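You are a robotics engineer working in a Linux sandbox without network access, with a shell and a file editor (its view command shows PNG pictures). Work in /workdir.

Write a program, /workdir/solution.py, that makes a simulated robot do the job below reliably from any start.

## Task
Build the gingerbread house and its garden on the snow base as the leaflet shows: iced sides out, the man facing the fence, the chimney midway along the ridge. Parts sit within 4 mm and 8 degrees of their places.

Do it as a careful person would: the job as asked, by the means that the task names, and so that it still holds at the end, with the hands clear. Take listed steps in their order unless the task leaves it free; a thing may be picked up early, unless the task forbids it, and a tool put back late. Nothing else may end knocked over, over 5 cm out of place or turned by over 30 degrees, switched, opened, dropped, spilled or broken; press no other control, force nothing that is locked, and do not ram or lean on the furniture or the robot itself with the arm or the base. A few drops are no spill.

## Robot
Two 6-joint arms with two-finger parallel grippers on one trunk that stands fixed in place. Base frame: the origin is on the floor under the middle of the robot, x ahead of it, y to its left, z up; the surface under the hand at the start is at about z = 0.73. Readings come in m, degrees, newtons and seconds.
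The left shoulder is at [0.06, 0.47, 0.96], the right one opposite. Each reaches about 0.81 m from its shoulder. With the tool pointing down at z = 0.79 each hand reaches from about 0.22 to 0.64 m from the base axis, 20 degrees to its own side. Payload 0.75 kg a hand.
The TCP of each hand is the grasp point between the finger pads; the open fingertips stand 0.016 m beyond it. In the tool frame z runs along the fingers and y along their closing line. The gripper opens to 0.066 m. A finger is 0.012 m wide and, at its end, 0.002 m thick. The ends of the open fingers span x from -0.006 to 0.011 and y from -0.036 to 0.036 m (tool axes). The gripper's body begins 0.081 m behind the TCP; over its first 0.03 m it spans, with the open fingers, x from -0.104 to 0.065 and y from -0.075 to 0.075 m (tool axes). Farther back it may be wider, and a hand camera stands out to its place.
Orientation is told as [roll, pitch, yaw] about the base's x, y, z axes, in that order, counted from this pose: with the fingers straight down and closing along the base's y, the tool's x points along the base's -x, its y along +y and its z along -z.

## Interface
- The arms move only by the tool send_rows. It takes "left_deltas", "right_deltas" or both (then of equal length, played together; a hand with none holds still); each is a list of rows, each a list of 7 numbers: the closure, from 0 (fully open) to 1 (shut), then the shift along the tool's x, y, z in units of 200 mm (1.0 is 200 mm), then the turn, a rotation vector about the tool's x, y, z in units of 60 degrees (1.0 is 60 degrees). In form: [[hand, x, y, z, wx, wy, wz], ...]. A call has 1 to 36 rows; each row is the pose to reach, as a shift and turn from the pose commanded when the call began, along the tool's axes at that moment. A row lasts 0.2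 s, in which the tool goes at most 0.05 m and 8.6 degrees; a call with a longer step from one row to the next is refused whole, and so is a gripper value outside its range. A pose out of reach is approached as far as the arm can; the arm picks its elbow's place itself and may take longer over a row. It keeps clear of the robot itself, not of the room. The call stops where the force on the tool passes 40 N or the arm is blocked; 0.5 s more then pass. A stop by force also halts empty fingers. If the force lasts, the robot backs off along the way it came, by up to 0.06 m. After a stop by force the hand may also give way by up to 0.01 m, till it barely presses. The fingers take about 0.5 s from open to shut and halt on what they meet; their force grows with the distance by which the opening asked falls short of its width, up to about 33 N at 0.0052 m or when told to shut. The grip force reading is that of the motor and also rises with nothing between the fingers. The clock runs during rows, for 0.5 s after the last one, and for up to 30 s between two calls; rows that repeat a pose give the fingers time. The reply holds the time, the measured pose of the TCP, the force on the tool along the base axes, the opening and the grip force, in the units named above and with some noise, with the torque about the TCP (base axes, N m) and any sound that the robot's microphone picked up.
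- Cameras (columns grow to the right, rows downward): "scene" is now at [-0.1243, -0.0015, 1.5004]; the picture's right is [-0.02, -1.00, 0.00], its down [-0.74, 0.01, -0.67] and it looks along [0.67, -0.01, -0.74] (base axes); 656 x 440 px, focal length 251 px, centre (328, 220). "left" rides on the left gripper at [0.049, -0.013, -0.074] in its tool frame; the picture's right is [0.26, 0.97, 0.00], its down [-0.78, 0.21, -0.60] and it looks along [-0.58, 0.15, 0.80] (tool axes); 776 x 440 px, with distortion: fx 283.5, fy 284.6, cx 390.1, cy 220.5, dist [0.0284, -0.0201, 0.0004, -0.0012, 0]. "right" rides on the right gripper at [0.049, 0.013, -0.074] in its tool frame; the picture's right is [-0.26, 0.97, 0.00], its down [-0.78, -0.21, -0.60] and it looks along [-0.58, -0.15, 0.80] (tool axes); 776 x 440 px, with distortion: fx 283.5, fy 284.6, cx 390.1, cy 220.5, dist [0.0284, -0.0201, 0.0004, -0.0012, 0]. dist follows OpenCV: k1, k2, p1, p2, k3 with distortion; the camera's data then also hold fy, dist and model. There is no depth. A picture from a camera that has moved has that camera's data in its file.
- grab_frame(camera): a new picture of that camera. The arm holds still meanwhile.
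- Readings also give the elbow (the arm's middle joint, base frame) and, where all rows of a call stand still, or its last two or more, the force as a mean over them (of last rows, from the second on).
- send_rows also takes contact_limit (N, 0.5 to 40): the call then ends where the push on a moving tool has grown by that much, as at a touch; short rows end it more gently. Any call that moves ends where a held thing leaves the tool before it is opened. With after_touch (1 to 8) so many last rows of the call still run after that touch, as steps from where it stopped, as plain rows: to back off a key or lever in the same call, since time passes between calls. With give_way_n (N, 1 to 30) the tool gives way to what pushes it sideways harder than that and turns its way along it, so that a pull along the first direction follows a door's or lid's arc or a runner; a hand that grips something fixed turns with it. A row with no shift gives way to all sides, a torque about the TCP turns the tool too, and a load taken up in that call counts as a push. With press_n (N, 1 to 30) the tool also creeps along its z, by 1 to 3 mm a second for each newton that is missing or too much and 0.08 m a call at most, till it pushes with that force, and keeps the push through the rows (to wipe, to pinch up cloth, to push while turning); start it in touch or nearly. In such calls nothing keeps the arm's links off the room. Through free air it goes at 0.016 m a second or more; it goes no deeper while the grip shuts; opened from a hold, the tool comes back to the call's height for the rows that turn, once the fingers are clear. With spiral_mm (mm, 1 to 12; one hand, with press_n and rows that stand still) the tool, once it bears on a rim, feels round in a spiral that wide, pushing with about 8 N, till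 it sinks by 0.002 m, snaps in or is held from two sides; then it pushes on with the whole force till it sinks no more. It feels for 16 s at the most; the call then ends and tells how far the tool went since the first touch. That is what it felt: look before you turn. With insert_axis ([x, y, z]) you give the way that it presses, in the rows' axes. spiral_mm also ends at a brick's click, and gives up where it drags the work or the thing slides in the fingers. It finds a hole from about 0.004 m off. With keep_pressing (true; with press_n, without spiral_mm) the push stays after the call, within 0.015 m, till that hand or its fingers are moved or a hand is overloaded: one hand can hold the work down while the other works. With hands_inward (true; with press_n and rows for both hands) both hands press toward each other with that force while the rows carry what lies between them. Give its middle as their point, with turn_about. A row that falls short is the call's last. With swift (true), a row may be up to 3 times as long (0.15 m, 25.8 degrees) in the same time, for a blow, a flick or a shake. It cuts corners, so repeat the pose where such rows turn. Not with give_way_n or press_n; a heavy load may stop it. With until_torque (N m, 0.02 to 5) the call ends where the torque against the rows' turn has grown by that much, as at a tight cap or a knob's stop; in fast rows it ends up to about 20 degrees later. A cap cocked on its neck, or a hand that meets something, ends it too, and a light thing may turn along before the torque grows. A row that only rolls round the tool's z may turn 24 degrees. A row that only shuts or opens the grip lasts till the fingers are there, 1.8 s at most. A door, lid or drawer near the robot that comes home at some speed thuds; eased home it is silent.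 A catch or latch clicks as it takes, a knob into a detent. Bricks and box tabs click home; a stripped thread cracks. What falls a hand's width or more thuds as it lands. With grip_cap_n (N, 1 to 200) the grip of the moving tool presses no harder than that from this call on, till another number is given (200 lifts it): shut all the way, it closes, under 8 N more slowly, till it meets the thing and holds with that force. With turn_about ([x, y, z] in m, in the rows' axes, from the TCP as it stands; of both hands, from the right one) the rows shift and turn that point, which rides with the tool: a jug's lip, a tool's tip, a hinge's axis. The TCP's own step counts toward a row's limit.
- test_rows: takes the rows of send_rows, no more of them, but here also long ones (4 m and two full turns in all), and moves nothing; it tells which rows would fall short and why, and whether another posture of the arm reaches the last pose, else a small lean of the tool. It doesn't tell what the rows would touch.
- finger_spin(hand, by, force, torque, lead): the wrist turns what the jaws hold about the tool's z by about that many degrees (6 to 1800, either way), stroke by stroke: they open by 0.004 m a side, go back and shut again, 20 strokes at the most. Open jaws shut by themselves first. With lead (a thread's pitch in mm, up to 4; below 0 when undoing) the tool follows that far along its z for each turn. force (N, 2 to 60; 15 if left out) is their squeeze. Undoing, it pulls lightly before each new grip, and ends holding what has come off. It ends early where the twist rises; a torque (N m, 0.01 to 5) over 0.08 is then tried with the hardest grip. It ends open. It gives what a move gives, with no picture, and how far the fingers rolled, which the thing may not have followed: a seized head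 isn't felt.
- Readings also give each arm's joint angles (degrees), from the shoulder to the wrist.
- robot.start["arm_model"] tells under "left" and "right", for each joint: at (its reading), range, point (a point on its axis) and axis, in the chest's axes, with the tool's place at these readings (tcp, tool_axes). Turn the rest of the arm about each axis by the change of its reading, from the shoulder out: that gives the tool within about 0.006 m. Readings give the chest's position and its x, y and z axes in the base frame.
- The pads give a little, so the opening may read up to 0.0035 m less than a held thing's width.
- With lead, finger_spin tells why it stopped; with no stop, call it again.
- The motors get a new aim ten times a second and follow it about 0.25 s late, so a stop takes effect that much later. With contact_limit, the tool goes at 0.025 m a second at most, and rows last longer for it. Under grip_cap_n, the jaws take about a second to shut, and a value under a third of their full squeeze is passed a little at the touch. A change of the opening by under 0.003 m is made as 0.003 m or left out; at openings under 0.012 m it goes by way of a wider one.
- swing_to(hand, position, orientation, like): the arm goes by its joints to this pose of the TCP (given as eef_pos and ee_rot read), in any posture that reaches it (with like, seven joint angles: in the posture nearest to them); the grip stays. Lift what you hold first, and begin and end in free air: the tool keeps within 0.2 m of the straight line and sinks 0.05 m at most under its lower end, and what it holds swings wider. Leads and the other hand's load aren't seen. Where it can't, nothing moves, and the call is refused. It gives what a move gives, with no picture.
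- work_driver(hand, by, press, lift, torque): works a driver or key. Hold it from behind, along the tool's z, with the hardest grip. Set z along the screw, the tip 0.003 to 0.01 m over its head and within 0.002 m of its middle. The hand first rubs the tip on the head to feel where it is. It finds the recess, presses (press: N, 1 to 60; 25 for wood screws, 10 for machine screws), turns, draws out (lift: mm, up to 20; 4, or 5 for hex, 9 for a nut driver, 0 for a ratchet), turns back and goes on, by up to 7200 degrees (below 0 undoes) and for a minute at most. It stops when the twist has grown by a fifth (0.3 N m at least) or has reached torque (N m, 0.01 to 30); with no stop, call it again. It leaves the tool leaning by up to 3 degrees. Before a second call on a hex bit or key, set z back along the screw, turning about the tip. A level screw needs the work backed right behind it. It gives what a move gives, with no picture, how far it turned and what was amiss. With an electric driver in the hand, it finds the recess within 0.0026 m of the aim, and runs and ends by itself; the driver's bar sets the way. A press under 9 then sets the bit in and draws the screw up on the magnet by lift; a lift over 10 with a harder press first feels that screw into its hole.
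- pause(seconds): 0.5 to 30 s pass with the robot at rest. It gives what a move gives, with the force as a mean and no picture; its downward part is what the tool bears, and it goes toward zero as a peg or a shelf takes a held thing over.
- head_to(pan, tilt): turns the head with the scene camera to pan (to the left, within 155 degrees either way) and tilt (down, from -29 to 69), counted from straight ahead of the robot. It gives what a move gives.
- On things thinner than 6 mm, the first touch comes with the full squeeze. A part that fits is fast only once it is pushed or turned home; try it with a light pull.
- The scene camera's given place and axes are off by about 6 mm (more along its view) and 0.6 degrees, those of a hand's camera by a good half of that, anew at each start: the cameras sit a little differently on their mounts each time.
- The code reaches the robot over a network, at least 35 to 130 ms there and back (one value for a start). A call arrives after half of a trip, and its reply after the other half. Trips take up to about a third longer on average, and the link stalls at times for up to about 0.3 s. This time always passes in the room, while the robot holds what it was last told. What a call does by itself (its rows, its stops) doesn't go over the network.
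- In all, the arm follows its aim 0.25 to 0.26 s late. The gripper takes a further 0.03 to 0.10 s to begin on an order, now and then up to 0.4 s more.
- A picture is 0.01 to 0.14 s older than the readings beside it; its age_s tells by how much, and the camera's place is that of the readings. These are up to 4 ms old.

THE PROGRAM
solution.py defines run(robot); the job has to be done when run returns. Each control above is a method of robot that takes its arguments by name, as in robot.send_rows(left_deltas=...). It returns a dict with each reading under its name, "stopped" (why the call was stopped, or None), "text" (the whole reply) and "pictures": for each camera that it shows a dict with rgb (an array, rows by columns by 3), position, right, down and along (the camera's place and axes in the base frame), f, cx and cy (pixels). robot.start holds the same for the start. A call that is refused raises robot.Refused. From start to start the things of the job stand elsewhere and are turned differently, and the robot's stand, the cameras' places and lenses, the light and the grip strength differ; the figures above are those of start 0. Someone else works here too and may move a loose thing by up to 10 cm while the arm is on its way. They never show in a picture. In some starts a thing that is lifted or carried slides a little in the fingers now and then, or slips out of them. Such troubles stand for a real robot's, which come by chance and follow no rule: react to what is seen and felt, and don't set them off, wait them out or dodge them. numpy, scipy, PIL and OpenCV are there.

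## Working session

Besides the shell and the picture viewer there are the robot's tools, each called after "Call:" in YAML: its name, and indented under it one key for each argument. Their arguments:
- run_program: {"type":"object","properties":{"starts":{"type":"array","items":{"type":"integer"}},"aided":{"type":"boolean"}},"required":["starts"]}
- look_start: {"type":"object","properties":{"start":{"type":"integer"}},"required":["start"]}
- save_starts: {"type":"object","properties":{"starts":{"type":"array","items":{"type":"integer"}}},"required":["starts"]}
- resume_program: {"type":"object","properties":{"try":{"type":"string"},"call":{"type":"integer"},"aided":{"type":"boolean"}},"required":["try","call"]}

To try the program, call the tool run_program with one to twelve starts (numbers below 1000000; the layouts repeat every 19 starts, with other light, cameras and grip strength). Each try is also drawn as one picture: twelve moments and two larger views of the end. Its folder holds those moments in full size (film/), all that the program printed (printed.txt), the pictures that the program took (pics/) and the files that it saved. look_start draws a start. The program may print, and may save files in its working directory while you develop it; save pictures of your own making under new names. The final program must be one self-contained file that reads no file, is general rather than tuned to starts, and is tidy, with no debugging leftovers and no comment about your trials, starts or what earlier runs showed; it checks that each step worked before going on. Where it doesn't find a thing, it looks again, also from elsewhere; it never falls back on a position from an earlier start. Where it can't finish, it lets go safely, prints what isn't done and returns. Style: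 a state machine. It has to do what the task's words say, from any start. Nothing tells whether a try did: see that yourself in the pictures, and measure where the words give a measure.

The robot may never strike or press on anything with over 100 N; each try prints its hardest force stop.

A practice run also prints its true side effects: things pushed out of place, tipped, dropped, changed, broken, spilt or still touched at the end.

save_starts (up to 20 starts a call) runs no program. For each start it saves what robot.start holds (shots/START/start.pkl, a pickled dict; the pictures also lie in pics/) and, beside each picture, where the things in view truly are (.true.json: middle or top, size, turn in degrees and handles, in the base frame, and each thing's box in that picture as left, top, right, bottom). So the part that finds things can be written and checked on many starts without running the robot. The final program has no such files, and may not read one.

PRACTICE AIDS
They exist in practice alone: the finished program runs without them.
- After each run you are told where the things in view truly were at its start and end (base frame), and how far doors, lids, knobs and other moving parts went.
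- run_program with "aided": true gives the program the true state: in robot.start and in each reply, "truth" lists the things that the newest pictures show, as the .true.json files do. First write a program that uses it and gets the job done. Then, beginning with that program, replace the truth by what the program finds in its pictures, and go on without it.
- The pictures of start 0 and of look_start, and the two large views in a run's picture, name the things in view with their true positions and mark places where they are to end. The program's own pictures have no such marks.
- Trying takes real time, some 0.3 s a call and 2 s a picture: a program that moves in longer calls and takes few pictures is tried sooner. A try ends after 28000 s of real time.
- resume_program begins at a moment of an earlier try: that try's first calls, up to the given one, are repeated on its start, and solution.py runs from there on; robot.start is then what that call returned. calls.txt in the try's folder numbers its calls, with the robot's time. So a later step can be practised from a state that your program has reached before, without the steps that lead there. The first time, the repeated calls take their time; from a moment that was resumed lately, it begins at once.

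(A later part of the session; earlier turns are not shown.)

Call:
run_program:
  starts: [102,104,97,112,96]
  aided: true

```text
start 102: the program ran to its end; ended at 357 s after 157 calls; force stops 0; side effects: none; picture: runs/046_start102/film.png
truly, at the start (base frame, m): snow base middle [0.4, 0.073, 0.746], turned -50.0 degrees; gingerbread side wall middle [0.257, 0.335, 0.776], turned -90.0 degrees; gingerbread side wall middle [0.309, 0.335, 0.776], turned -90.0 degrees; gingerbread front gable middle [0.517, 0.335, 0.797], turned -90.0 degrees; gingerbread back gable middle [0.465, 0.335, 0.797], turned -90.0 degrees; gingerbread roof panel middle [0.361, 0.335, 0.784], turned -90.0 degrees; gingerbread roof panel middle [0.413, 0.335, 0.784], turned -90.0 degrees; gingerbread chimney middle [0.467, -0.325, 0.773], turned -90.0 degrees; forked tree half middle [0.332, -0.235, 0.771], turned -90.0 degrees; pointed tree half middle [0.397, -0.235, 0.774], turned -90.0 degrees; forked tree half middle [0.332, -0.325, 0.771], turned -90.0 degrees; pointed tree half middle [0.397, -0.325, 0.774], turned -90.0 degrees; gingerbread fence middle [0.267, -0.231, 0.76], turned -90.0 degrees; gingerbread fence middle [0.267, -0.329, 0.76], turned -90.0 degrees; gingerbread man middle [0.462, -0.223, 0.771], turned -90.0 degrees; red lollipop middle [0.529, -0.315, 0.772], turned -90.0 degrees
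truly, at the end (base frame, m): snow base middle [0.423, 0.11, 0.746], turned -90.0 degrees; gingerbread side wall middle [0.458, 0.065, 0.782], turned 0.0 degrees; gingerbread side wall middle [0.314, 0.335, 0.776], turned -90.0 degrees; gingerbread front gable middle [0.517, 0.335, 0.797], turned -90.0 degrees; gingerbread back gable middle [0.302, 0.447, 0.748], turned 74.0 degrees; gingerbread roof panel middle [0.361, 0.335, 0.784], turned -90.0 degrees; gingerbread roof panel middle [0.413, 0.335, 0.784], turned -90.0 degrees; gingerbread chimney middle [0.467, -0.325, 0.773], turned -90.0 degrees; forked tree half middle [0.332, -0.235, 0.771], turned -90.0 degrees; pointed tree half middle [0.397, -0.235, 0.774], turned -90.0 degrees; forked tree half middle [0.332, -0.325, 0.771], turned -90.0 degrees; pointed tree half middle [0.397, -0.325, 0.774], turned -90.0 degrees; gingerbread fence middle [0.267, -0.231, 0.76], turned -90.0 degrees; gingerbread fence middle [0.267, -0.329, 0.76], turned -90.0 degrees; gingerbread man middle [0.462, -0.223, 0.771], turned -90.0 degrees; red lollipop middle [0.529, -0.315, 0.772], turned -90.0 degrees
NOTES case A; 41 fake; 92 set_ back ; 156 not done: right lollipop; 156 not done: left lollipop
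OFF [] calls 157 t 356.4 real 458 cpu 65

start 104: the program ran to its end; ended at 549 s after 275 calls; force stops 1, the hardest at 41 N; side effects: tree foot broken; picture: runs/046_start104/film.png
truly, at the start (base frame, m): snow base middle [0.5, 0.067, 0.746], turned 6.0 degrees; gingerbread side wall middle [0.357, 0.335, 0.776], turned -90.0 degrees; gingerbread side wall middle [0.409, 0.335, 0.776], turned -90.0 degrees; gingerbread front gable middle [0.617, 0.335, 0.797], turned -90.0 degrees; gingerbread back gable middle [0.565, 0.335, 0.797], turned -90.0 degrees; gingerbread roof panel middle [0.461, 0.335, 0.784], turned -90.0 degrees; gingerbread roof panel middle [0.513, 0.335, 0.784], turned -90.0 degrees; gingerbread chimney middle [0.567, -0.325, 0.773], turned -90.0 degrees; forked tree half middle [0.432, -0.235, 0.771], turned -90.0 degrees; pointed tree half middle [0.497, -0.235, 0.774], turned -90.0 degrees; forked tree half middle [0.432, -0.325, 0.771], turned -90.0 degrees; pointed tree half middle [0.497, -0.325, 0.774], turned -90.0 degrees; gingerbread fence middle [0.367, -0.231, 0.76], turned -90.0 degrees; gingerbread fence middle [0.367, -0.329, 0.76], turned -90.0 degrees; gingerbread man middle [0.562, -0.223, 0.771], turned -90.0 degrees; red lollipop middle [0.649, -0.316, 0.759], turned 101.0 degrees
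truly, at the end (base frame, m): snow base middle [0.43, -0.001, 0.746], turned -37.0 degrees; gingerbread side wall middle [0.357, 0.335, 0.776], turned -90.0 degrees; gingerbread side wall middle [0.409, 0.335, 0.776], turned -90.0 degrees; gingerbread front gable middle [0.617, 0.335, 0.797], turned -90.0 degrees; gingerbread back gable middle [0.565, 0.335, 0.797], turned -90.0 degrees; gingerbread roof panel middle [0.461, 0.335, 0.784], turned -90.0 degrees; gingerbread roof panel middle [0.513, 0.335, 0.784], turned -90.0 degrees; gingerbread chimney middle [0.567, -0.325, 0.773], turned -90.0 degrees; forked tree half middle [0.324, 0.029, 0.776], turned -37.0 degrees; pointed tree half middle [0.324, 0.029, 0.79], turned -127.0 degrees; forked tree half middle [0.406, -0.344, 0.755], turned 77.0 degrees; pointed tree half middle [0.51, -0.058, 0.757], turned -33.0 degrees; gingerbread fence middle [0.367, -0.231, 0.76], turned -90.0 degrees; gingerbread fence middle [0.367, -0.329, 0.76], turned -90.0 degrees; gingerbread man middle [0.562, -0.223, 0.771], turned -90.0 degrees; red lollipop middle [0.649, -0.316, 0.759], turned 101.0 degrees
NOTES case B; 78 fake; 126 set_ point; 155 stopped in row 8 (right hand): the; 178 hand forke; 193 hand forke; 253 set_ point; 274 not done: right lollipop; 274 not done: left lollipop
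OFF ['right poin'] calls 275 t 548.8 real 781 cpu 80

start 97: the program ran to its end; ended at 806 s after 455 calls; force stops 1, the hardest at 40 N; side effects: none; picture: runs/046_start97/film.png
truly, at the start (base frame, m): snow base middle [0.449, -0.002, 0.746], turned -117.0 degrees; gingerbread side wall middle [0.357, 0.335, 0.776], turned -90.0 degrees; gingerbread side wall middle [0.409, 0.335, 0.776], turned -90.0 degrees; gingerbread front gable middle [0.617, 0.335, 0.797], turned -90.0 degrees; gingerbread back gable middle [0.565, 0.335, 0.797], turned -90.0 degrees; gingerbread roof panel middle [0.461, 0.335, 0.784], turned -90.0 degrees; gingerbread roof panel middle [0.513, 0.335, 0.784], turned -90.0 degrees; gingerbread chimney middle [0.567, -0.325, 0.773], turned -90.0 degrees; forked tree half middle [0.432, -0.235, 0.771], turned -90.0 degrees; pointed tree half middle [0.497, -0.235, 0.774], turned -90.0 degrees; forked tree half middle [0.432, -0.325, 0.771], turned -90.0 degrees; pointed tree half middle [0.497, -0.325, 0.774], turned -90.0 degrees; gingerbread fence middle [0.367, -0.231, 0.76], turned -90.0 degrees; gingerbread fence middle [0.367, -0.329, 0.76], turned -90.0 degrees; gingerbread man middle [0.562, -0.223, 0.771], turned -90.0 degrees; red lollipop middle [0.629, -0.315, 0.772], turned -90.0 degrees
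truly, at the end (base frame, m): snow base middle [0.439, -0.008, 0.746], turned -41.0 degrees; gingerbread side wall middle [0.427, 0.048, 0.782], turned -131.0 degrees; gingerbread side wall middle [0.495, -0.011, 0.782], turned 49.0 degrees; gingerbread front gable middle [0.434, -0.011, 0.813], turned -41.0 degrees; gingerbread back gable middle [0.487, 0.048, 0.813], turned 139.0 degrees; gingerbread roof panel middle [0.433, 0.042, 0.841], turned -131.0 degrees; gingerbread roof panel middle [0.488, -0.005, 0.841], turned 49.0 degrees; gingerbread chimney middle [0.461, 0.018, 0.89], turned 139.0 degrees; forked tree half middle [0.452, -0.258, 0.771], turned -89.0 degrees; pointed tree half middle [0.517, -0.256, 0.774], turned -89.0 degrees; forked tree half middle [0.454, -0.348, 0.771], turned -89.0 degrees; pointed tree half middle [0.519, -0.346, 0.774], turned -89.0 degrees; gingerbread fence middle [0.387, -0.255, 0.76], turned -89.0 degrees; gingerbread fence middle [0.389, -0.353, 0.76], turned -89.0 degrees; gingerbread man middle [0.582, -0.243, 0.771], turned -89.0 degrees; red lollipop middle [0.65, -0.334, 0.772], turned -89.0 degrees
NOTES case C; 211 fake; 252 set_ chimn; 354 stopped in row 4 (left hand): the ; 389 surv chimn; 454 not done: right lollipop; 454 not done: left lollipop
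OFF [] calls 455 t 806.0 real 1230 cpu 114

start 112: the program ran to its end; ended at 372 s after 207 calls; force stops 0; side effects: none; picture: runs/046_start112/film.png
truly, at the start (base frame, m): snow base middle [0.42, -0.001, 0.746], turned -113.0 degrees; gingerbread side wall middle [0.307, 0.335, 0.776], turned -90.0 degrees; gingerbread side wall middle [0.359, 0.335, 0.776], turned -90.0 degrees; gingerbread front gable middle [0.567, 0.335, 0.797], turned -90.0 degrees; gingerbread back gable middle [0.515, 0.335, 0.797], turned -90.0 degrees; gingerbread roof panel middle [0.411, 0.335, 0.784], turned -90.0 degrees; gingerbread roof panel middle [0.463, 0.335, 0.784], turned -90.0 degrees; gingerbread chimney middle [0.517, -0.325, 0.773], turned -90.0 degrees; forked tree half middle [0.382, -0.235, 0.771], turned -90.0 degrees; pointed tree half middle [0.447, -0.235, 0.774], turned -90.0 degrees; forked tree half middle [0.382, -0.325, 0.771], turned -90.0 degrees; pointed tree half middle [0.447, -0.325, 0.774], turned -90.0 degrees; gingerbread fence middle [0.317, -0.231, 0.76], turned -90.0 degrees; gingerbread fence middle [0.317, -0.329, 0.76], turned -90.0 degrees; gingerbread man middle [0.512, -0.223, 0.771], turned -90.0 degrees; red lollipop middle [0.593, -0.341, 0.741], turned 118.0 degrees
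truly, at the end (base frame, m): snow base middle [0.425, 0.106, 0.746], turned -93.0 degrees; gingerbread side wall middle [0.457, 0.059, 0.782], turned -2.0 degrees; gingerbread side wall middle [0.461, 0.149, 0.782], turned 178.0 degrees; gingerbread front gable middle [0.419, 0.105, 0.813], turned -93.0 degrees; gingerbread back gable middle [0.499, 0.102, 0.814], turned 87.0 degrees; gingerbread roof panel middle [0.411, 0.335, 0.784], turned -90.0 degrees; gingerbread roof panel middle [0.463, 0.335, 0.784], turned -90.0 degrees; gingerbread chimney middle [0.517, -0.325, 0.773], turned -90.0 degrees; forked tree half middle [0.382, -0.235, 0.771], turned -90.0 degrees; pointed tree half middle [0.447, -0.235, 0.774], turned -90.0 degrees; forked tree half middle [0.382, -0.325, 0.771], turned -90.0 degrees; pointed tree half middle [0.447, -0.325, 0.774], turned -90.0 degrees; gingerbread fence middle [0.317, -0.231, 0.76], turned -90.0 degrees; gingerbread fence middle [0.317, -0.329, 0.76], turned -90.0 degrees; gingerbread man middle [0.512, -0.223, 0.771], turned -90.0 degrees; red lollipop middle [0.595, -0.21, 0.741], turned 112.0 degrees
NOTES case D; 49 fake; 50 surv wall; 72 fake; 75 surv wall; 135 fake; 138 surv back ; 206 not done: right lollipop; 206 not done: left lollipop
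OFF [] calls 207 t 372.3 real 569 cpu 52

start 96: the program ran to its end; ended at 435 s after 261 calls; force stops 0; side effects: none; picture: runs/046_start96/film.png
truly, at the start (base frame, m): snow base middle [0.52, 0.006, 0.746], turned -64.0 degrees; gingerbread side wall middle [0.407, 0.335, 0.776], turned -90.0 degrees; gingerbread side wall middle [0.459, 0.335, 0.776], turned -90.0 degrees; gingerbread front gable middle [0.667, 0.335, 0.797], turned -90.0 degrees; gingerbread back gable middle [0.615, 0.335, 0.797], turned -90.0 degrees; gingerbread roof panel middle [0.511, 0.335, 0.784], turned -90.0 degrees; gingerbread roof panel middle [0.563, 0.335, 0.784], turned -90.0 degrees; gingerbread chimney middle [0.617, -0.325, 0.773], turned -90.0 degrees; forked tree half middle [0.482, -0.235, 0.771], turned -90.0 degrees; pointed tree half middle [0.547, -0.235, 0.774], turned -90.0 degrees; forked tree half middle [0.482, -0.325, 0.771], turned -90.0 degrees; pointed tree half middle [0.547, -0.325, 0.774], turned -90.0 degrees; gingerbread fence middle [0.417, -0.231, 0.76], turned -90.0 degrees; gingerbread fence middle [0.417, -0.329, 0.76], turned -90.0 degrees; gingerbread man middle [0.612, -0.223, 0.771], turned -90.0 degrees; red lollipop middle [0.689, -0.209, 0.741], turned 91.0 degrees
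truly, at the end (base frame, m): snow base middle [0.455, -0.003, 0.746], turned -42.0 degrees; gingerbread side wall middle [0.407, 0.335, 0.776], turned -90.0 degrees; gingerbread side wall middle [0.459, 0.335, 0.776], turned -90.0 degrees; gingerbread front gable middle [0.667, 0.335, 0.797], turned -90.0 degrees; gingerbread back gable middle [0.615, 0.335, 0.797], turned -90.0 degrees; gingerbread roof panel middle [0.511, 0.335, 0.784], turned -90.0 degrees; gingerbread roof panel middle [0.563, 0.335, 0.784], turned -90.0 degrees; gingerbread chimney middle [0.617, -0.325, 0.773], turned -90.0 degrees; forked tree half middle [0.505, -0.1, 0.776], turned -42.0 degrees; pointed tree half middle [0.352, 0.036, 0.79], turned -132.0 degrees; forked tree half middle [0.352, 0.036, 0.776], turned 138.0 degrees; pointed tree half middle [0.504, -0.1, 0.79], turned -132.0 degrees; gingerbread fence middle [0.417, -0.231, 0.76], turned -90.0 degrees; gingerbread fence middle [0.417, -0.329, 0.76], turned -90.0 degrees; gingerbread man middle [0.394, -0.018, 0.777], turned -43.0 degrees; red lollipop middle [0.687, -0.339, 0.741], turned 99.0 degrees
NOTES case E; 82 fake; 85 surv forke; 144 fake; 204 fake; 260 not done: right lollipop; 260 not done: left lollipop
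OFF [] calls 261 t 434.6 real 664 cpu 55
```

```bash
cd /workdir && awk '/SET_DOWN/{p=1} p' runs/046_start102/trace.txt | grep -v "^      \(base\|mat\|plate rack\|garden rack\|block\) \|^FINAL\|^not done" | cut -c1-190 | head -50; echo ======; awk '/SET_DOWN/{p=1} p' runs/046_start104/trace.txt | grep -v "^      \(base\|mat\|plate rack\|garden rack\|block\) \|^FINAL\|^not done\|seat #\|nudge" | cut -c1-190 | head -100
```

```text
SET_DOWN [back gable] call 92 t=150 real=226 cpu=18
CHOOSE [back gable] call 96 t=163 real=247 cpu=19
BEGIN_SEARCH [left wall] call 96 t=163 real=247 cpu=19
SCAN [left wall] call 99 t=173 real=256 cpu=19
EXAMINE [left wall] call 102 t=180 real=263 cpu=20
    identify wall near [290.  390.3 756.4] e-61 [277.6 427.1 749.6] [ 0.6 -1.1 -9.9] true [314. 335. 776.] -90.0 8
SCAN [left wall] call 106 t=190 real=279 cpu=27
EXAMINE [left wall] call 108 t=198 real=287 cpu=28
    identify wall near [280.8 437.  751.6] e-48 [290.  434.  745.4] [-0.3 -1.7 -9.9] true [314. 335. 776.] -90.0 8
SCAN [left wall] call 113 t=214 real=307 cpu=34
SCAN [left wall] call 115 t=224 real=315 cpu=35
SCAN [left wall] call 117 t=227 real=320 cpu=36
SCAN [left wall] call 120 t=238 real=330 cpu=38
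CHOOSE [left wall] call 120 t=238 real=330 cpu=38
BEGIN_SEARCH [left wall] call 120 t=238 real=330 cpu=38
SCAN [left wall] call 123 t=249 real=339 cpu=39
EXAMINE [left wall] call 125 t=254 real=345 cpu=40
    identify wall near [298.8 386.1 755.4] e-67 [287.9 426.9 751.7] [ 0.1 -2.9 -9.6] true [314. 335. 776.] -90.0 8
SCAN [left wall] call 129 t=262 real=361 cpu=47
EXAMINE [left wall] call 131 t=271 real=369 cpu=49
    identify wall near [282.3 437.8 753.1] e-47 [283.7 430.5 747.6] [ 0.3 -1.4 -9.9] true [314. 335. 776.] -90.0 8
SCAN [left wall] call 136 t=287 real=391 cpu=55
SCAN [left wall] call 139 t=303 real=404 cpu=56
EXAMINE [left wall] call 141 t=307 real=408 cpu=57
    identify wall near [275.6 297.9 759.2] e-8 [318.3 314.7 783.2] [-7.  -0.4 -7.1] true [314. 335. 776.] -90.0 8
SCAN [left wall] call 146 t=325 real=428 cpu=62
SCAN [left wall] call 148 t=334 real=436 cpu=63
CHOOSE [left wall] call 148 t=334 real=436 cpu=63
CHOOSE [left wall] call 148 t=334 real=436 cpu=63
CHOOSE [left wall] call 148 t=334 real=436 cpu=63
CHOOSE [left wall] call 148 t=334 real=436 cpu=63
CHOOSE [left wall] call 148 t=334 real=436 cpu=63
CHOOSE [left wall] call 148 t=334 real=436 cpu=63
CHOOSE [left wall] call 148 t=334 real=436 cpu=63
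REVIEW [None] call 148 t=334 real=436 cpu=63
      wall ok | #150r e36 q0.85 s57 z1.1 d0.3/0.3
      wall ok | #152l e40 q0.99 s44 z1.9 d0.8/0.1
      wall ok | #154r e49 q0.95 s69 z1.0 d0.3/0.2
    errors [('left wall', 208.6, 102.4), ('right wal', 0.8, 0.1), ('back gabl', 379.9, 13.3)]
FINISH [None] call 154 t=348 real=451 cpu=65
======
SET_DOWN [right pointed tree half] call 126 t=201 real=322 cpu=21
CHOOSE [right pointed tree half] call 130 t=211 real=335 cpu=21
BEGIN_SEARCH [right forked tree half] call 130 t=211 real=335 cpu=21
SCAN [right forked tree half] call 133 t=219 real=342 cpu=22
EXAMINE [right forked tree half] call 135 t=227 real=351 cpu=23
    identify forked tree near [ 427.  -358.6  754.3] e2 [ 424.8 -327.   771.6] [-10.   -0.    0.8] true [ 432. -325.  771.] -90.0 0
SCAN [right forked tree half] call 140 t=237 real=367 cpu=29
SCAN [right forked tree half] call 142 t=245 real=375 cpu=30
EXAMINE [right forked tree half] call 144 t=250 real=381 cpu=32
    identify forked tree near [ 439.4 -333.2  758.7] e26 [ 437.4 -337.   782.8] [10.  -1.  -0.2] true [ 432. -325.  771.] -90.0 0
CHOOSE [right forked tree half] call 149 t=270 real=406 cpu=39
    grasp right [   3.7   32.    -0.     0.  -127.3  127.3] 0.0 final [ 437.4 -337.   782.8]
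APPROACH [right forked tree half] call 149 t=270 real=406 cpu=39
      forked tree ok | #151r e13 q0.70 s26 z2.2 d4.1/6.1
      forked tree ok | #153r e11 q0.66 s28 z1.7 d2.6/1.3
GRIP [right forked tree half] call 153 t=279 real=415 cpu=39
   STOP 155 stopped in row 8 (right hand): the force on the tool passed its limit at 41 N (the readings are from after the stop); the commanded pose is now the measured one
blocked: stopped in row 8 (right hand): the force on the tool passed its limit at 41 N (the readings are from after the stop); the commanded pose is now the measured one
BACK_OFF [right forked tree half] call 155 t=284 real=425 cpu=39
CHOOSE [right forked tree half] call 157 t=288 real=435 cpu=39
    grasp right [   5.1   31.6   -0.    -5.4 -124.7  124.7] 0.1 final [ 437.5 -340.4  780.8]
APPROACH [right forked tree half] call 157 t=288 real=435 cpu=39
      forked tree NO | #159r e-12 q0.10 s21 z0.4 d0.2/0.2
CHOOSE [right forked tree half] call 159 t=289 real=437 cpu=39
BEGIN_SEARCH [right forked tree half] call 159 t=289 real=437 cpu=39
SCAN [right forked tree half] call 162 t=300 real=447 cpu=40
EXAMINE [right forked tree half] call 165 t=305 real=452 cpu=41
    identify forked tree near [ 470.4 -343.9  759.7] e28 [ 463.3 -343.3  754.8] [-0.3  0.7 10. ] true [ 437. -325.  770.] -90.0 11
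CHOOSE [right forked tree half] call 169 t=316 real=468 cpu=46
    grasp right [ -0.   24.   15.6 116.4 116.4 -20.5] 1.6  [ 463.3 -343.3  754.8]
APPROACH [right forked tree half] call 169 t=316 real=468 cpu=46
      forked tree ok | #171r e5 q0.51 s66 z1.3 d2.0/4.6
      forked tree ok | #173r e5 q0.45 s76 z0.7 d0.4/0.4
GRIP [right forked tree half] call 173 t=325 real=476 cpu=47
      forked tree NO | #178r e-9 q0.36 s73 z0.9 d3.0/2.1
    held [1.3 0.  2.6 0.  0.1 0. ] 40.5
STEER [right forked tree half] call 178 t=332 real=489 cpu=47
HAND_OVER [right forked tree half] call 178 t=332 real=489 cpu=47
    grasp left [  2.6 -11.5  -0.  -80.9 -46.7  46.7] 1.0  [366.1 -71.3 902.6]
APPROACH [right forked tree half] call 179 t=339 real=501 cpu=48
      forked tree ok | #181l e8 q0.93 s10 z2.9 d5.7/5.3 | #182r e-4 q0.38 s56 z2.2 d0.6/3.7
      forked tree NO | #184l e3 q0.68 s10 z1.4 d2.1/5.5 | #185r e-18 q0.20 s53 z2.2 d0.8/4.8
GRIP [right forked tree half] call 185 t=346 real=513 cpu=49
      forked tree ok | #192l e-3 q0.23 s5 z0.9 d1.6/3.8 | #193r e16 q0.76 s32 z2.3 d3.5/4.2
    held [ 1.2  0.1  1.7 -3.5  1.6  1.2] 5.3
STEER [right forked tree half] call 193 t=356 real=528 cpu=49
HAND_OVER [right forked tree half] call 193 t=356 real=528 cpu=49
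    grasp right [  2.   32.3  -0.   89.  -15.7 -15.7] 0.4 final [ 353.8 -119.2  899.9]
APPROACH [right forked tree half] call 195 t=363 real=538 cpu=50
      forked tree ok | #197r e7 q0.62 s19 z1.0 d5.7/2.3 | #198l e25 q0.91 s33 z2.3 d5.1/2.2
      forked tree ok | #200r e13 q0.70 s22 z0.8 d0.6/0.1 | #201l e32 q0.93 s32 z0.2 d0.1/0.0
GRIP [right forked tree half] call 201 t=373 real=554 cpu=51
      forked tree ok | #207r e8 q0.63 s20 z2.1 d0.6/4.3 | #208l e-4 q0.34 s19 z1.7 d1.4/4.6
    held [-0.1  0.   1.1 -4.2  0.4 -0. ] 4.9
STEER [right forked tree half] call 208 t=383 real=569 cpu=52
BRING [right forked tree half] call 208 t=383 real=569 cpu=52
POST [right forked tree half] call 212 t=398 real=591 cpu=52
      forked tree ok | #215l e6 q0.58 s17 z1.4 d0.5/1.9 | #216r e12 q0.61 s25 z0.6 d0.1/0.3
      forked tree ok | #215l e5 q0.64 s18 z2.6 d1.1/4.7 | #216r e11 q0.70 s26 z0.8 d1.5/4.1
    held [ 0.4  1.4  0.8 -2.8 -1.5 -3.6] 4.9
ALIGN [right forked tree half] call 216 t=405 real=604 cpu=54
      forked tree ok | #218l e9 q0.64 s15 z0.6 d0.2/0.3 | #219r e16 q0.72 s23 z0.9 d0.3/0.3
    held [ 0.2  1.5  0.7 -2.9 -1.7 -3.8] 4.9
INSERT [right forked tree half] call 221 t=411 real=613 cpu=55
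      forked tree ok | #224l e14 q0.86 s13 z0.6 d0.1/0.4 | #225r e15 q0.69 s25 z0.4 d0.1/0.4
    held [ 0.1  1.5  0.7 -2.7 -2.1 -3.8] 4.9
RELEASE [right forked tree half] call 225 t=415 real=623 cpu=56
INSPECT [right forked tree half] call 227 t=420 real=631 cpu=56
      forked tree ok | #228l e5 q0.49 s25 z1.1 d1.4/3.8 | #229r e18 q0.76 s53 z1.6 d1.4/3.9
    RESULT right forked tree half True jams 1 [1.4 3.8] [ 1.  -0.9 -0.3] true [-204.7    0.2    0.     0.     0. ]
CHOOSE [right forked tree half] call 229 t=420 real=633 cpu=57
BEGIN_SEARCH [right pointed tree half] call 229 t=420 real=633 cpu=57
SCAN [right pointed tree half] call 232 t=430 real=642 cpu=57
EXAMINE [right pointed tree half] call 235 t=436 real=648 cpu=59
    identify pointed tree near [ 415.9 -325.7  757.8] e21 [ 416.6 -325.6  782.1] [ 9.7 -0.3  2.6] true [487. -94. 791.] -33.0 4
CHOOSE [right pointed tree half] call 239 t=448 real=664 cpu=65
    grasp right [  0.6  67.4  -0.   89.4 -11.8 -11.8] 0.2 final [ 416.6 -325.6  782.1]
APPROACH [right pointed tree half] call 239 t=448 real=664 cpu=65
      pointed tree ok | #241r e12 q0.75 s27 z1.7 d1.9/6.0
      pointed tree ok | #243r e3 q0.44 s32 z0.5 d0.6/0.1
GRIP [right pointed tree half] call 243 t=457 real=673 cpu=66
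      pointed tree ok | #248r e10 q0.66 s28 z2.4 d0.7/3.5
    held [-0.7 -0.1  0.7 -3.  -0.2 -1.8] 4.8
STEER [right pointed tree half] call 248 t=464 real=685 cpu=66
BRING [right pointed tree half] call 248 t=464 real=685 cpu=66
POST [right pointed tree half] call 250 t=471 real=694 cpu=66
      forked tree NO | #252l e-10 q0.02 s13 z0.1 d0.0/0.0 | #253r e-17 q0.02 s27 z0.2 d0.1/0.1
      pointed tree ok | #252l e12 q0.67 s31 z1.7 d0.9/5.2 | #253r e-1 q0.37 s22 z0.7 d0.8/5.1
    held [ 0.6 -0.2 -0.4 -2.2 -5.  -0.2] 4.8
SET_DOWN [right pointed tree half] call 253 t=479 real=707 cpu=68
CHOOSE [right pointed tree half] call 257 t=490 real=722 cpu=69
BEGIN_SEARCH [right forked tree half] call 257 t=490 real=722 cpu=69
SCAN [right forked tree half] call 260 t=501 real=731 cpu=69
EXAMINE [right forked tree half] call 262 t=509 real=740 cpu=71
    identify forked tree near [499.3 -64.6 761.3] e30 [498.2 -70.4 751.7] [ 0.5 -1.1  9.9] true [324.  29. 776.] -37.0 0
CHOOSE [right forked tree half] call 269 t=534 real=765 cpu=77
CHOOSE [right forked tree half] call 269 t=534 real=765 cpu=77
CHOOSE [right forked tree half] call 269 t=534 real=765 cpu=77
CHOOSE [right forked tree half] call 269 t=534 real=766 cpu=77
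REVIEW [None] call 269 t=534 real=766 cpu=77
```

```bash
cd /workdir && grep -l NOTE_DROP runs/0[1-4]*_start*/trace.txt | tr '\n' ' '; echo; for f in runs/044_start{4,6,15} runs/034_start*; do grep -B3 -A0 NOTE_DROP $f/trace.txt | grep "^[A-Z]" | cut -c1-60 | tr '\n' ';' | sed "s|^|$f: |"; grep -A14 NOTE_DROP $f/trace.txt | grep "identify" | cut -c1-170; echo; done; cat exp/x_search.py | head -30
```

```text
runs/018_start1/trace.txt runs/034_start1/trace.txt runs/043_start18/trace.txt runs/043_start21/trace.txt runs/043_start26/trace.txt runs/043_start37/trace.txt runs/043_start7/trace.txt runs/044_start15/trace.txt runs/044_start4/trace.txt runs/044_start6/trace.txt 
runs/044_start4: GRIP [back gable] call 134 t=231 real=309 cpu=27;NOTE_DROP [back gable] call 140 t=244 real=330 cpu=27;
runs/044_start6: BRING [back gable] call 116 t=179 real=275 cpu=22;NOTE_DROP [back gable] call 118 t=186 real=283 cpu=22;
runs/044_start15: GRIP [right roof panel] call 210 t=334 real=495 cpu=46;NOTE_DROP [right roof panel] call 214 t=341 real=504 cpu=46;

runs/034_start1: GRIP [right lollipop] call 677 t=1004 real=1852 cpu=145;NOTE_DROP [right lollipop] call 683 t=1010 real=1858 cpu=145;




def dev_setup(b):
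    for s in b.spots:
        if s.kind != 'lollipop': s.tries = 99
    def slide_base(b):
        print('FOUND', [(p.located, _brief(p.world())[:3], p.world()[:3, 2] * 10) for p in b.world.parts if p.name == 'lollipop'])
        return None
    Builder.slide_base = slide_base
    Builder.approach = slide_base
MAX_CALLS = 150
PARTIAL = True
```

```bash
cd /workdir && awk '/SET_DOWN/{p=1} p' runs/046_start97/trace.txt | grep -v "^      \(base\|mat\|plate rack\|garden rack\|block\) \|^FINAL\|^not done\|seat #\|nudge" | cut -c1-170 | head -90
```

```text
SET_DOWN [chimney] call 252 t=389 real=652 cpu=48
CHOOSE [chimney] call 256 t=402 real=667 cpu=49
BEGIN_SEARCH [right roof panel] call 256 t=402 real=667 cpu=49
SCAN [right roof panel] call 259 t=411 real=674 cpu=50
EXAMINE [right roof panel] call 262 t=420 real=682 cpu=51
    identify roof near [ 348.4 -127.4  747.9] e-72 [ 352.6 -167.1  778. ] [9.4 2.2 2.8] true [426.  50. 841.] -131.0 45
SCAN [right roof panel] call 266 t=432 real=699 cpu=58
EXAMINE [right roof panel] call 268 t=443 real=709 cpu=60
    identify roof near [524.6 303.1 761.5] e70 [514.8 331.6 788.6] [-10.   -0.2  -0.3] true [513. 333. 784.] -90.0 0
CHOOSE [right roof panel] call 272 t=453 real=724 cpu=66
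SLIDE_BASE [right roof panel] call 272 t=453 real=724 cpu=66
    base [425.3 109.8 754.4   0.2  -0.1 -85.4] [([0.423, 0.112, 0.746], -85.0)]
CHOOSE [right roof panel] call 300 t=506 real=809 cpu=71
    grasp left [   3.7   96.    -0.     0.  -127.3  127.3] 0.0 final [514.6 331.6 788.4]
APPROACH [right roof panel] call 300 t=506 real=809 cpu=71
      roof ok | #303l e23 q0.93 s35 z1.8 d3.3/5.2
      roof ok | #305l e30 q0.89 s36 z1.3 d1.7/1.4
GRIP [right roof panel] call 305 t=512 real=815 cpu=71
      roof ok | #310l e30 q0.89 s35 z1.0 d1.6/1.2
    held [ 1.8  0.1 -0.2  0.3  1.2  0.2] 6.0
STEER [right roof panel] call 310 t=518 real=825 cpu=71
BRING [right roof panel] call 310 t=518 real=825 cpu=72
POST [right roof panel] call 312 t=525 real=834 cpu=72
      back gable ok | #315l e-2 q0.21 s5 z0.1 d0.2/0.2 | #316r e6 q0.93 s4 z0.8 d0.3/0.1
      front gable ok | #315l e7 q0.64 s16 z1.6 d0.8/0.5 | #316r e14 q0.63 s35 z1.4 d0.4/0.3
      roof ok | #315l e20 q0.63 s217 z4.3 d1.2/0.5 | #316r e5 q0.84 s4 z1.6 d0.8/0.7
      roof ok | #315l e9 q0.57 s40 z2.9 d1.9/1.9 | #316r e42 q0.80 s190 z1.8 d2.3/1.9
      roof ok | #315l e10 q0.57 s40 z2.3 d0.6/0.3 | #316r e41 q0.80 s185 z0.0 d0.0/0.0
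    held [ 4.2 -0.3 -1.3 -0.1 -0.6  0.9] 6.0
ALIGN [right roof panel] call 316 t=535 real=851 cpu=77
      back gable ok | #318l e-2 q0.07 s3 z0.1 d0.1/0.1 | #319r e7 q1.00 s4 z0.3 d0.1/0.1
      front gable ok | #318l e2 q0.51 s9 z0.9 d0.2/0.2 | #319r e15 q0.66 s31 z0.9 d0.1/0.2
      roof ok | #318l e31 q0.66 s228 z2.3 d0.6/0.2 | #319r e2 q0.59 s4 z0.5 d0.4/0.2
      roof ok | #318l e27 q0.84 s37 z2.4 d0.3/0.2 | #319r e47 q0.79 s176 z1.2 d0.4/0.1
    held [ 4.2 -0.5 -2.   0.2 -0.6  0.8] 6.0
INSERT [right roof panel] call 320 t=543 real=864 cpu=79
      back gable ok | #324r e5 q0.90 s5 z1.9 d0.8/0.5
      front gable ok | #323l e0 q0.00 s1 z0.0 d0.8/0.5 | #324r e8 q0.59 s23 z2.1 d0.9/0.5
      roof ok | #323l e29 q0.68 s240 z0.6 d1.6/0.3 | #324r e13 q0.89 s10 z0.9 d1.6/0.2
      roof ok | #323l e17 q0.76 s23 z1.1 d0.4/0.2 | #324r e47 q0.82 s146 z2.1 d0.7/0.2
    held [ 4.2 -0.5 -2.5 -0.  -0.5  0.7] 6.0
RELEASE [right roof panel] call 324 t=548 real=878 cpu=80
INSPECT [right roof panel] call 326 t=553 real=893 cpu=80
      back gable ok | #327l e0 q0.00 s2 z0.0 d0.0/0.0 | #328r e7 q0.86 s5 z1.2 d0.4/0.2
      front gable ok | #327l e0 q0.00 s1 z0.0 d0.4/0.2 | #328r e7 q0.54 s21 z1.2 d0.4/0.2
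      roof ok | #327l e31 q0.65 s247 z1.7 d0.3/0.4 | #328r e17 q0.90 s14 z0.8 d0.2/0.3
      roof ok | #327l e2 q0.59 s22 z3.9 d2.4/0.7 | #328r e42 q0.82 s143 z2.1 d2.6/1.1
    RESULT right roof panel True jams 1 [1.6 0.6] [ 1.5 -0.1 -0.6] true [ 0.5 -0.9 -0.6 -1.  45. ]
CHOOSE [right roof panel] call 328 t=553 real=896 cpu=82
BEGIN_SEARCH [chimney] call 328 t=553 real=896 cpu=82
SCAN [chimney] call 331 t=566 real=906 cpu=83
EXAMINE [chimney] call 333 t=571 real=911 cpu=84
    identify chimney near [ 360.4 -125.5  749. ] e84 [ 354.5 -125.7  759.9] [ 9.8 -1.9  0.3] true [ 352. -123.  759.] -102.0 0
CHOOSE [chimney] call 339 t=591 real=932 cpu=89
SLIDE_BASE [chimney] call 339 t=591 real=932 cpu=89
   STOP 354 stopped in row 4 (left hand): the force on the tool passed its limit at 40 N (the readings are from after the stop); the commanded pose is now the measured on
blocked: stopped in row 4 (left hand): the force on the tool passed its limit at 40 N (the readings are from after the stop); the commanded pose is now the measured one
BACK_OFF [chimney] call 354 t=622 real=984 cpu=91
CHOOSE [chimney] call 356 t=626 real=995 cpu=91
SLIDE_BASE [chimney] call 356 t=626 real=995 cpu=91
    base [441.  -10.9 754.3   0.2   0.  -40.5] [([0.439, -0.008, 0.746], -41.0)]
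CHOOSE [chimney] call 386 t=676 real=1078 cpu=95
    grasp right [ -0.   38.7  -4.8  46.7  46.7 -80.9] 0.9 final [ 354.5 -125.7  760.1]
APPROACH [chimney] call 386 t=676 real=1078 cpu=95
      chimney NO | #389r e-25 q0.21 s80 z3.9 d9.9/6.9
SURVEY [chimney] call 389 t=681 real=1083 cpu=96
TAKE_BEARINGS [chimney] call 392 t=687 real=1088 cpu=97
    base [441.4 -10.3 754.4   0.    0.1 -40.8] [([0.439, -0.008, 0.746], -41.0)]
CHOOSE [chimney] call 408 t=719 real=1118 cpu=99
    grasp right [ -0.   39.3  -2.   54.3  54.3 -77.6] 0.4 final [ 354.8 -126.6  760.3]
APPROACH [chimney] call 408 t=719 real=1118 cpu=99
      chimney ok | #410r e14 q0.88 s67 z6.5 d28.0/1.8
CHOOSE [chimney] call 410 t=723 real=1122 cpu=99
    grasp right [  0.   39.1   3.4  87.3 -87.3  55.6] 0.6 final [ 371.3 -146.5  757.9]
APPROACH [chimney] call 410 t=723 real=1123 cpu=99
      chimney ok | #412r e48 q0.95 s79 z1.6 d1.1/0.8
      chimney ok | #414r e56 q0.97 s95 z1.5 d0.6/0.4
GRIP [chimney] call 414 t=731 real=1130 cpu=100
      chimney ok | #419r e42 q0.85 s96 z1.5 d1.1/1.5
    held [ 0.4 -0.3  1.7  1.3 -0.2  0.5] 30.2
STEER [chimney] call 419 t=738 real=1139 cpu=100
BRING [chimney] call 419 t=738 real=1139 cpu=100
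POST [chimney] call 421 t=744 real=1148 cpu=100
      roof ok | #423l e18 q0.61 s94 z3.1 d0.9/0.2 | #424r e24 q0.65 s88 z2.0 d0.6/0.7
      roof ok | #423l e6 q0.72 s7 z1.4 d0.3/0.7 | #424r e23 q0.66 s76 z2.1 d0.6/0.7
      chimney ok | #423l e27 q0.76 s48 z1.6 d0.4/0.3 | #424r e54 q0.95 s87 z0.5 d0.1/0.2
      chimney ok | #423l e29 q0.78 s49 z1.6 d0.3/0.7 | #424r e48 q0.96 s87 z0.0 d0.0/0.0
    held [ 0.4 -0.2  1.7  0.8 -0.3  0.5] 30.2
ALIGN [chimney] call 424 t=750 real=1160 cpu=104
      roof ok | #426l e20 q0.60 s93 z2.2 d0.2/0.2 | #427r e32 q0.71 s94 z1.2 d0.2/0.4
```

```bash
cd /workdir && for s in 4 6 15; do echo == $s; awk '/NOTE_DROP/{p=1} p&&/RESULT/{print; exit} p' runs/044_start$s/trace.txt | grep "^[A-Z]\|identify\|grasp\|RESULT" | sed 's/ t=.*//' | cut -c1-150 | awk '{if($0~/^[A-Z]/) printf "%s(%s) ",$1,$NF; else print "\n"$0}'; done; grep -h -B12 NOTE_DROP runs/043_start{18,21}/trace.txt | grep "^[A-Z]\|held" | cut -c1-80 | tail -14
```

```text
== 4
NOTE_DROP(140) CHOOSE(141) BEGIN_SEARCH(141) SCAN(143) EXAMINE(146) 
    identify back gable near [640.2 309.4 757.3] e-13 [633.7 322.9 794.6] [9.9 1.  1.1] true [616. 334. 797.] -90.0 0
SCAN(152) SCAN(154) SCAN(156) SCAN(158) EXAMINE(160) 
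    identify back gable near [649.8 333.6 751.9] e54 [631.8 324.  789.9] [10.  -0.3  0.2] true [616. 334. 797.] -90.0 0
CHOOSE(165) 
    grasp left [  2.  108.3  -0.   89.  -15.7 -15.7] 0.4 final [631.8 324.  789.9]
APPROACH(165) GRIP(169) STEER(175) BRING(175) POST(177) ALIGN(180) INSERT(187) RELEASE(193) INSPECT(195) 
    RESULT back gable True jams 1 [0.9 0.3] [-0.4  0.8 -0.2] true [-0.3  0.   0.   1.   0. ]
== 6
NOTE_DROP(118) CHOOSE(119) BEGIN_SEARCH(119) SCAN(122) EXAMINE(125) 
    identify back gable near [565.  126.5 749.5] e85 [571.5 114.3 745.7] [-1.2 -0.3 -9.9] true [574. 109. 751.] 57.0 99
CHOOSE(129) 
    grasp left [ 52.9  15.  -16.3 -20.3 -11.  -87.9] 4.4  [571.5 114.3 745.7]
APPROACH(129) GRIP(133) STEER(138) HAND_OVER(138) 
    grasp right [-38.   67.3  -0.   69.3  69.3  69.3] 1.0  [386.9 -77.8 900.4]
APPROACH(139) GRIP(145) STEER(152) HAND_OVER(152) 
    grasp left [ -2.3 108.3  -0.   89.9  -3.9  -3.9] 0.0 final [388.2 -90.9 890.1]
APPROACH(154) GRIP(161) STEER(168) BRING(168) POST(170) ALIGN(174) INSERT(185) RELEASE(192) INSPECT(194) 
    RESULT back gable True jams 1 [1.7 0.4] [ 0.7  1.4 -0.7] true [1.7 2.  0.  0.  0. ]
== 15
NOTE_DROP(214) CHOOSE(215) BEGIN_SEARCH(215) SCAN(218) EXAMINE(221) 
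    identify roof near [340.9 329.1 760.3] e93 [357.2 336.3 782.5] [-10.    0.1   0.4] true [362. 337. 784.] -90.0 0
CHOOSE(225) 
    grasp left [   2.3   96.3   -0.    -5.4  124.7 -124.7] 0.0 final [357.2 336.3 782.5]
APPROACH(225) GRIP(229) STEER(234) BRING(234) POST(236) ALIGN(239) INSERT(244) RELEASE(250) INSPECT(252) 
    RESULT right roof panel True jams 1 [2.6 1.1] [ 2.  -1.6 -0.1] true [ 0.4  0.  -0.6  0.  45. ]
ALIGN [left lollipop] call 754 t=1085 real=2038 cpu=109
NOTE_DROP [left lollipop] call 759 t=1089 real=2046 cpu=110
    held [-0.5  0.   0.6 -0.9 -1.8  0.2] 21.1
ALIGN [right lollipop] call 899 t=1156 real=2224 cpu=95
    held [-0.5  0.   0.5 -0.9 -1.8  0.2] 21.1
NOTE_DROP [right lollipop] call 920 t=1178 real=2265 cpu=96
GRIP [left lollipop] call 1057 t=1473 real=2609 cpu=134
    held [ 1.  -0.4  2.8  1.9 -0.3 -0.5] 19.8
STEER [left lollipop] call 1062 t=1481 real=2616 cpu=134
BRING [left lollipop] call 1062 t=1481 real=2616 cpu=134
POST [left lollipop] call 1064 t=1482 real=2618 cpu=134
    held [ 1.2 -0.5  2.6  2.  -0.  -0.5] 19.8
ALIGN [left lollipop] call 1068 t=1489 real=2627 cpu=135
NOTE_DROP [left lollipop] call 1069 t=1491 real=2629 cpu=135
```

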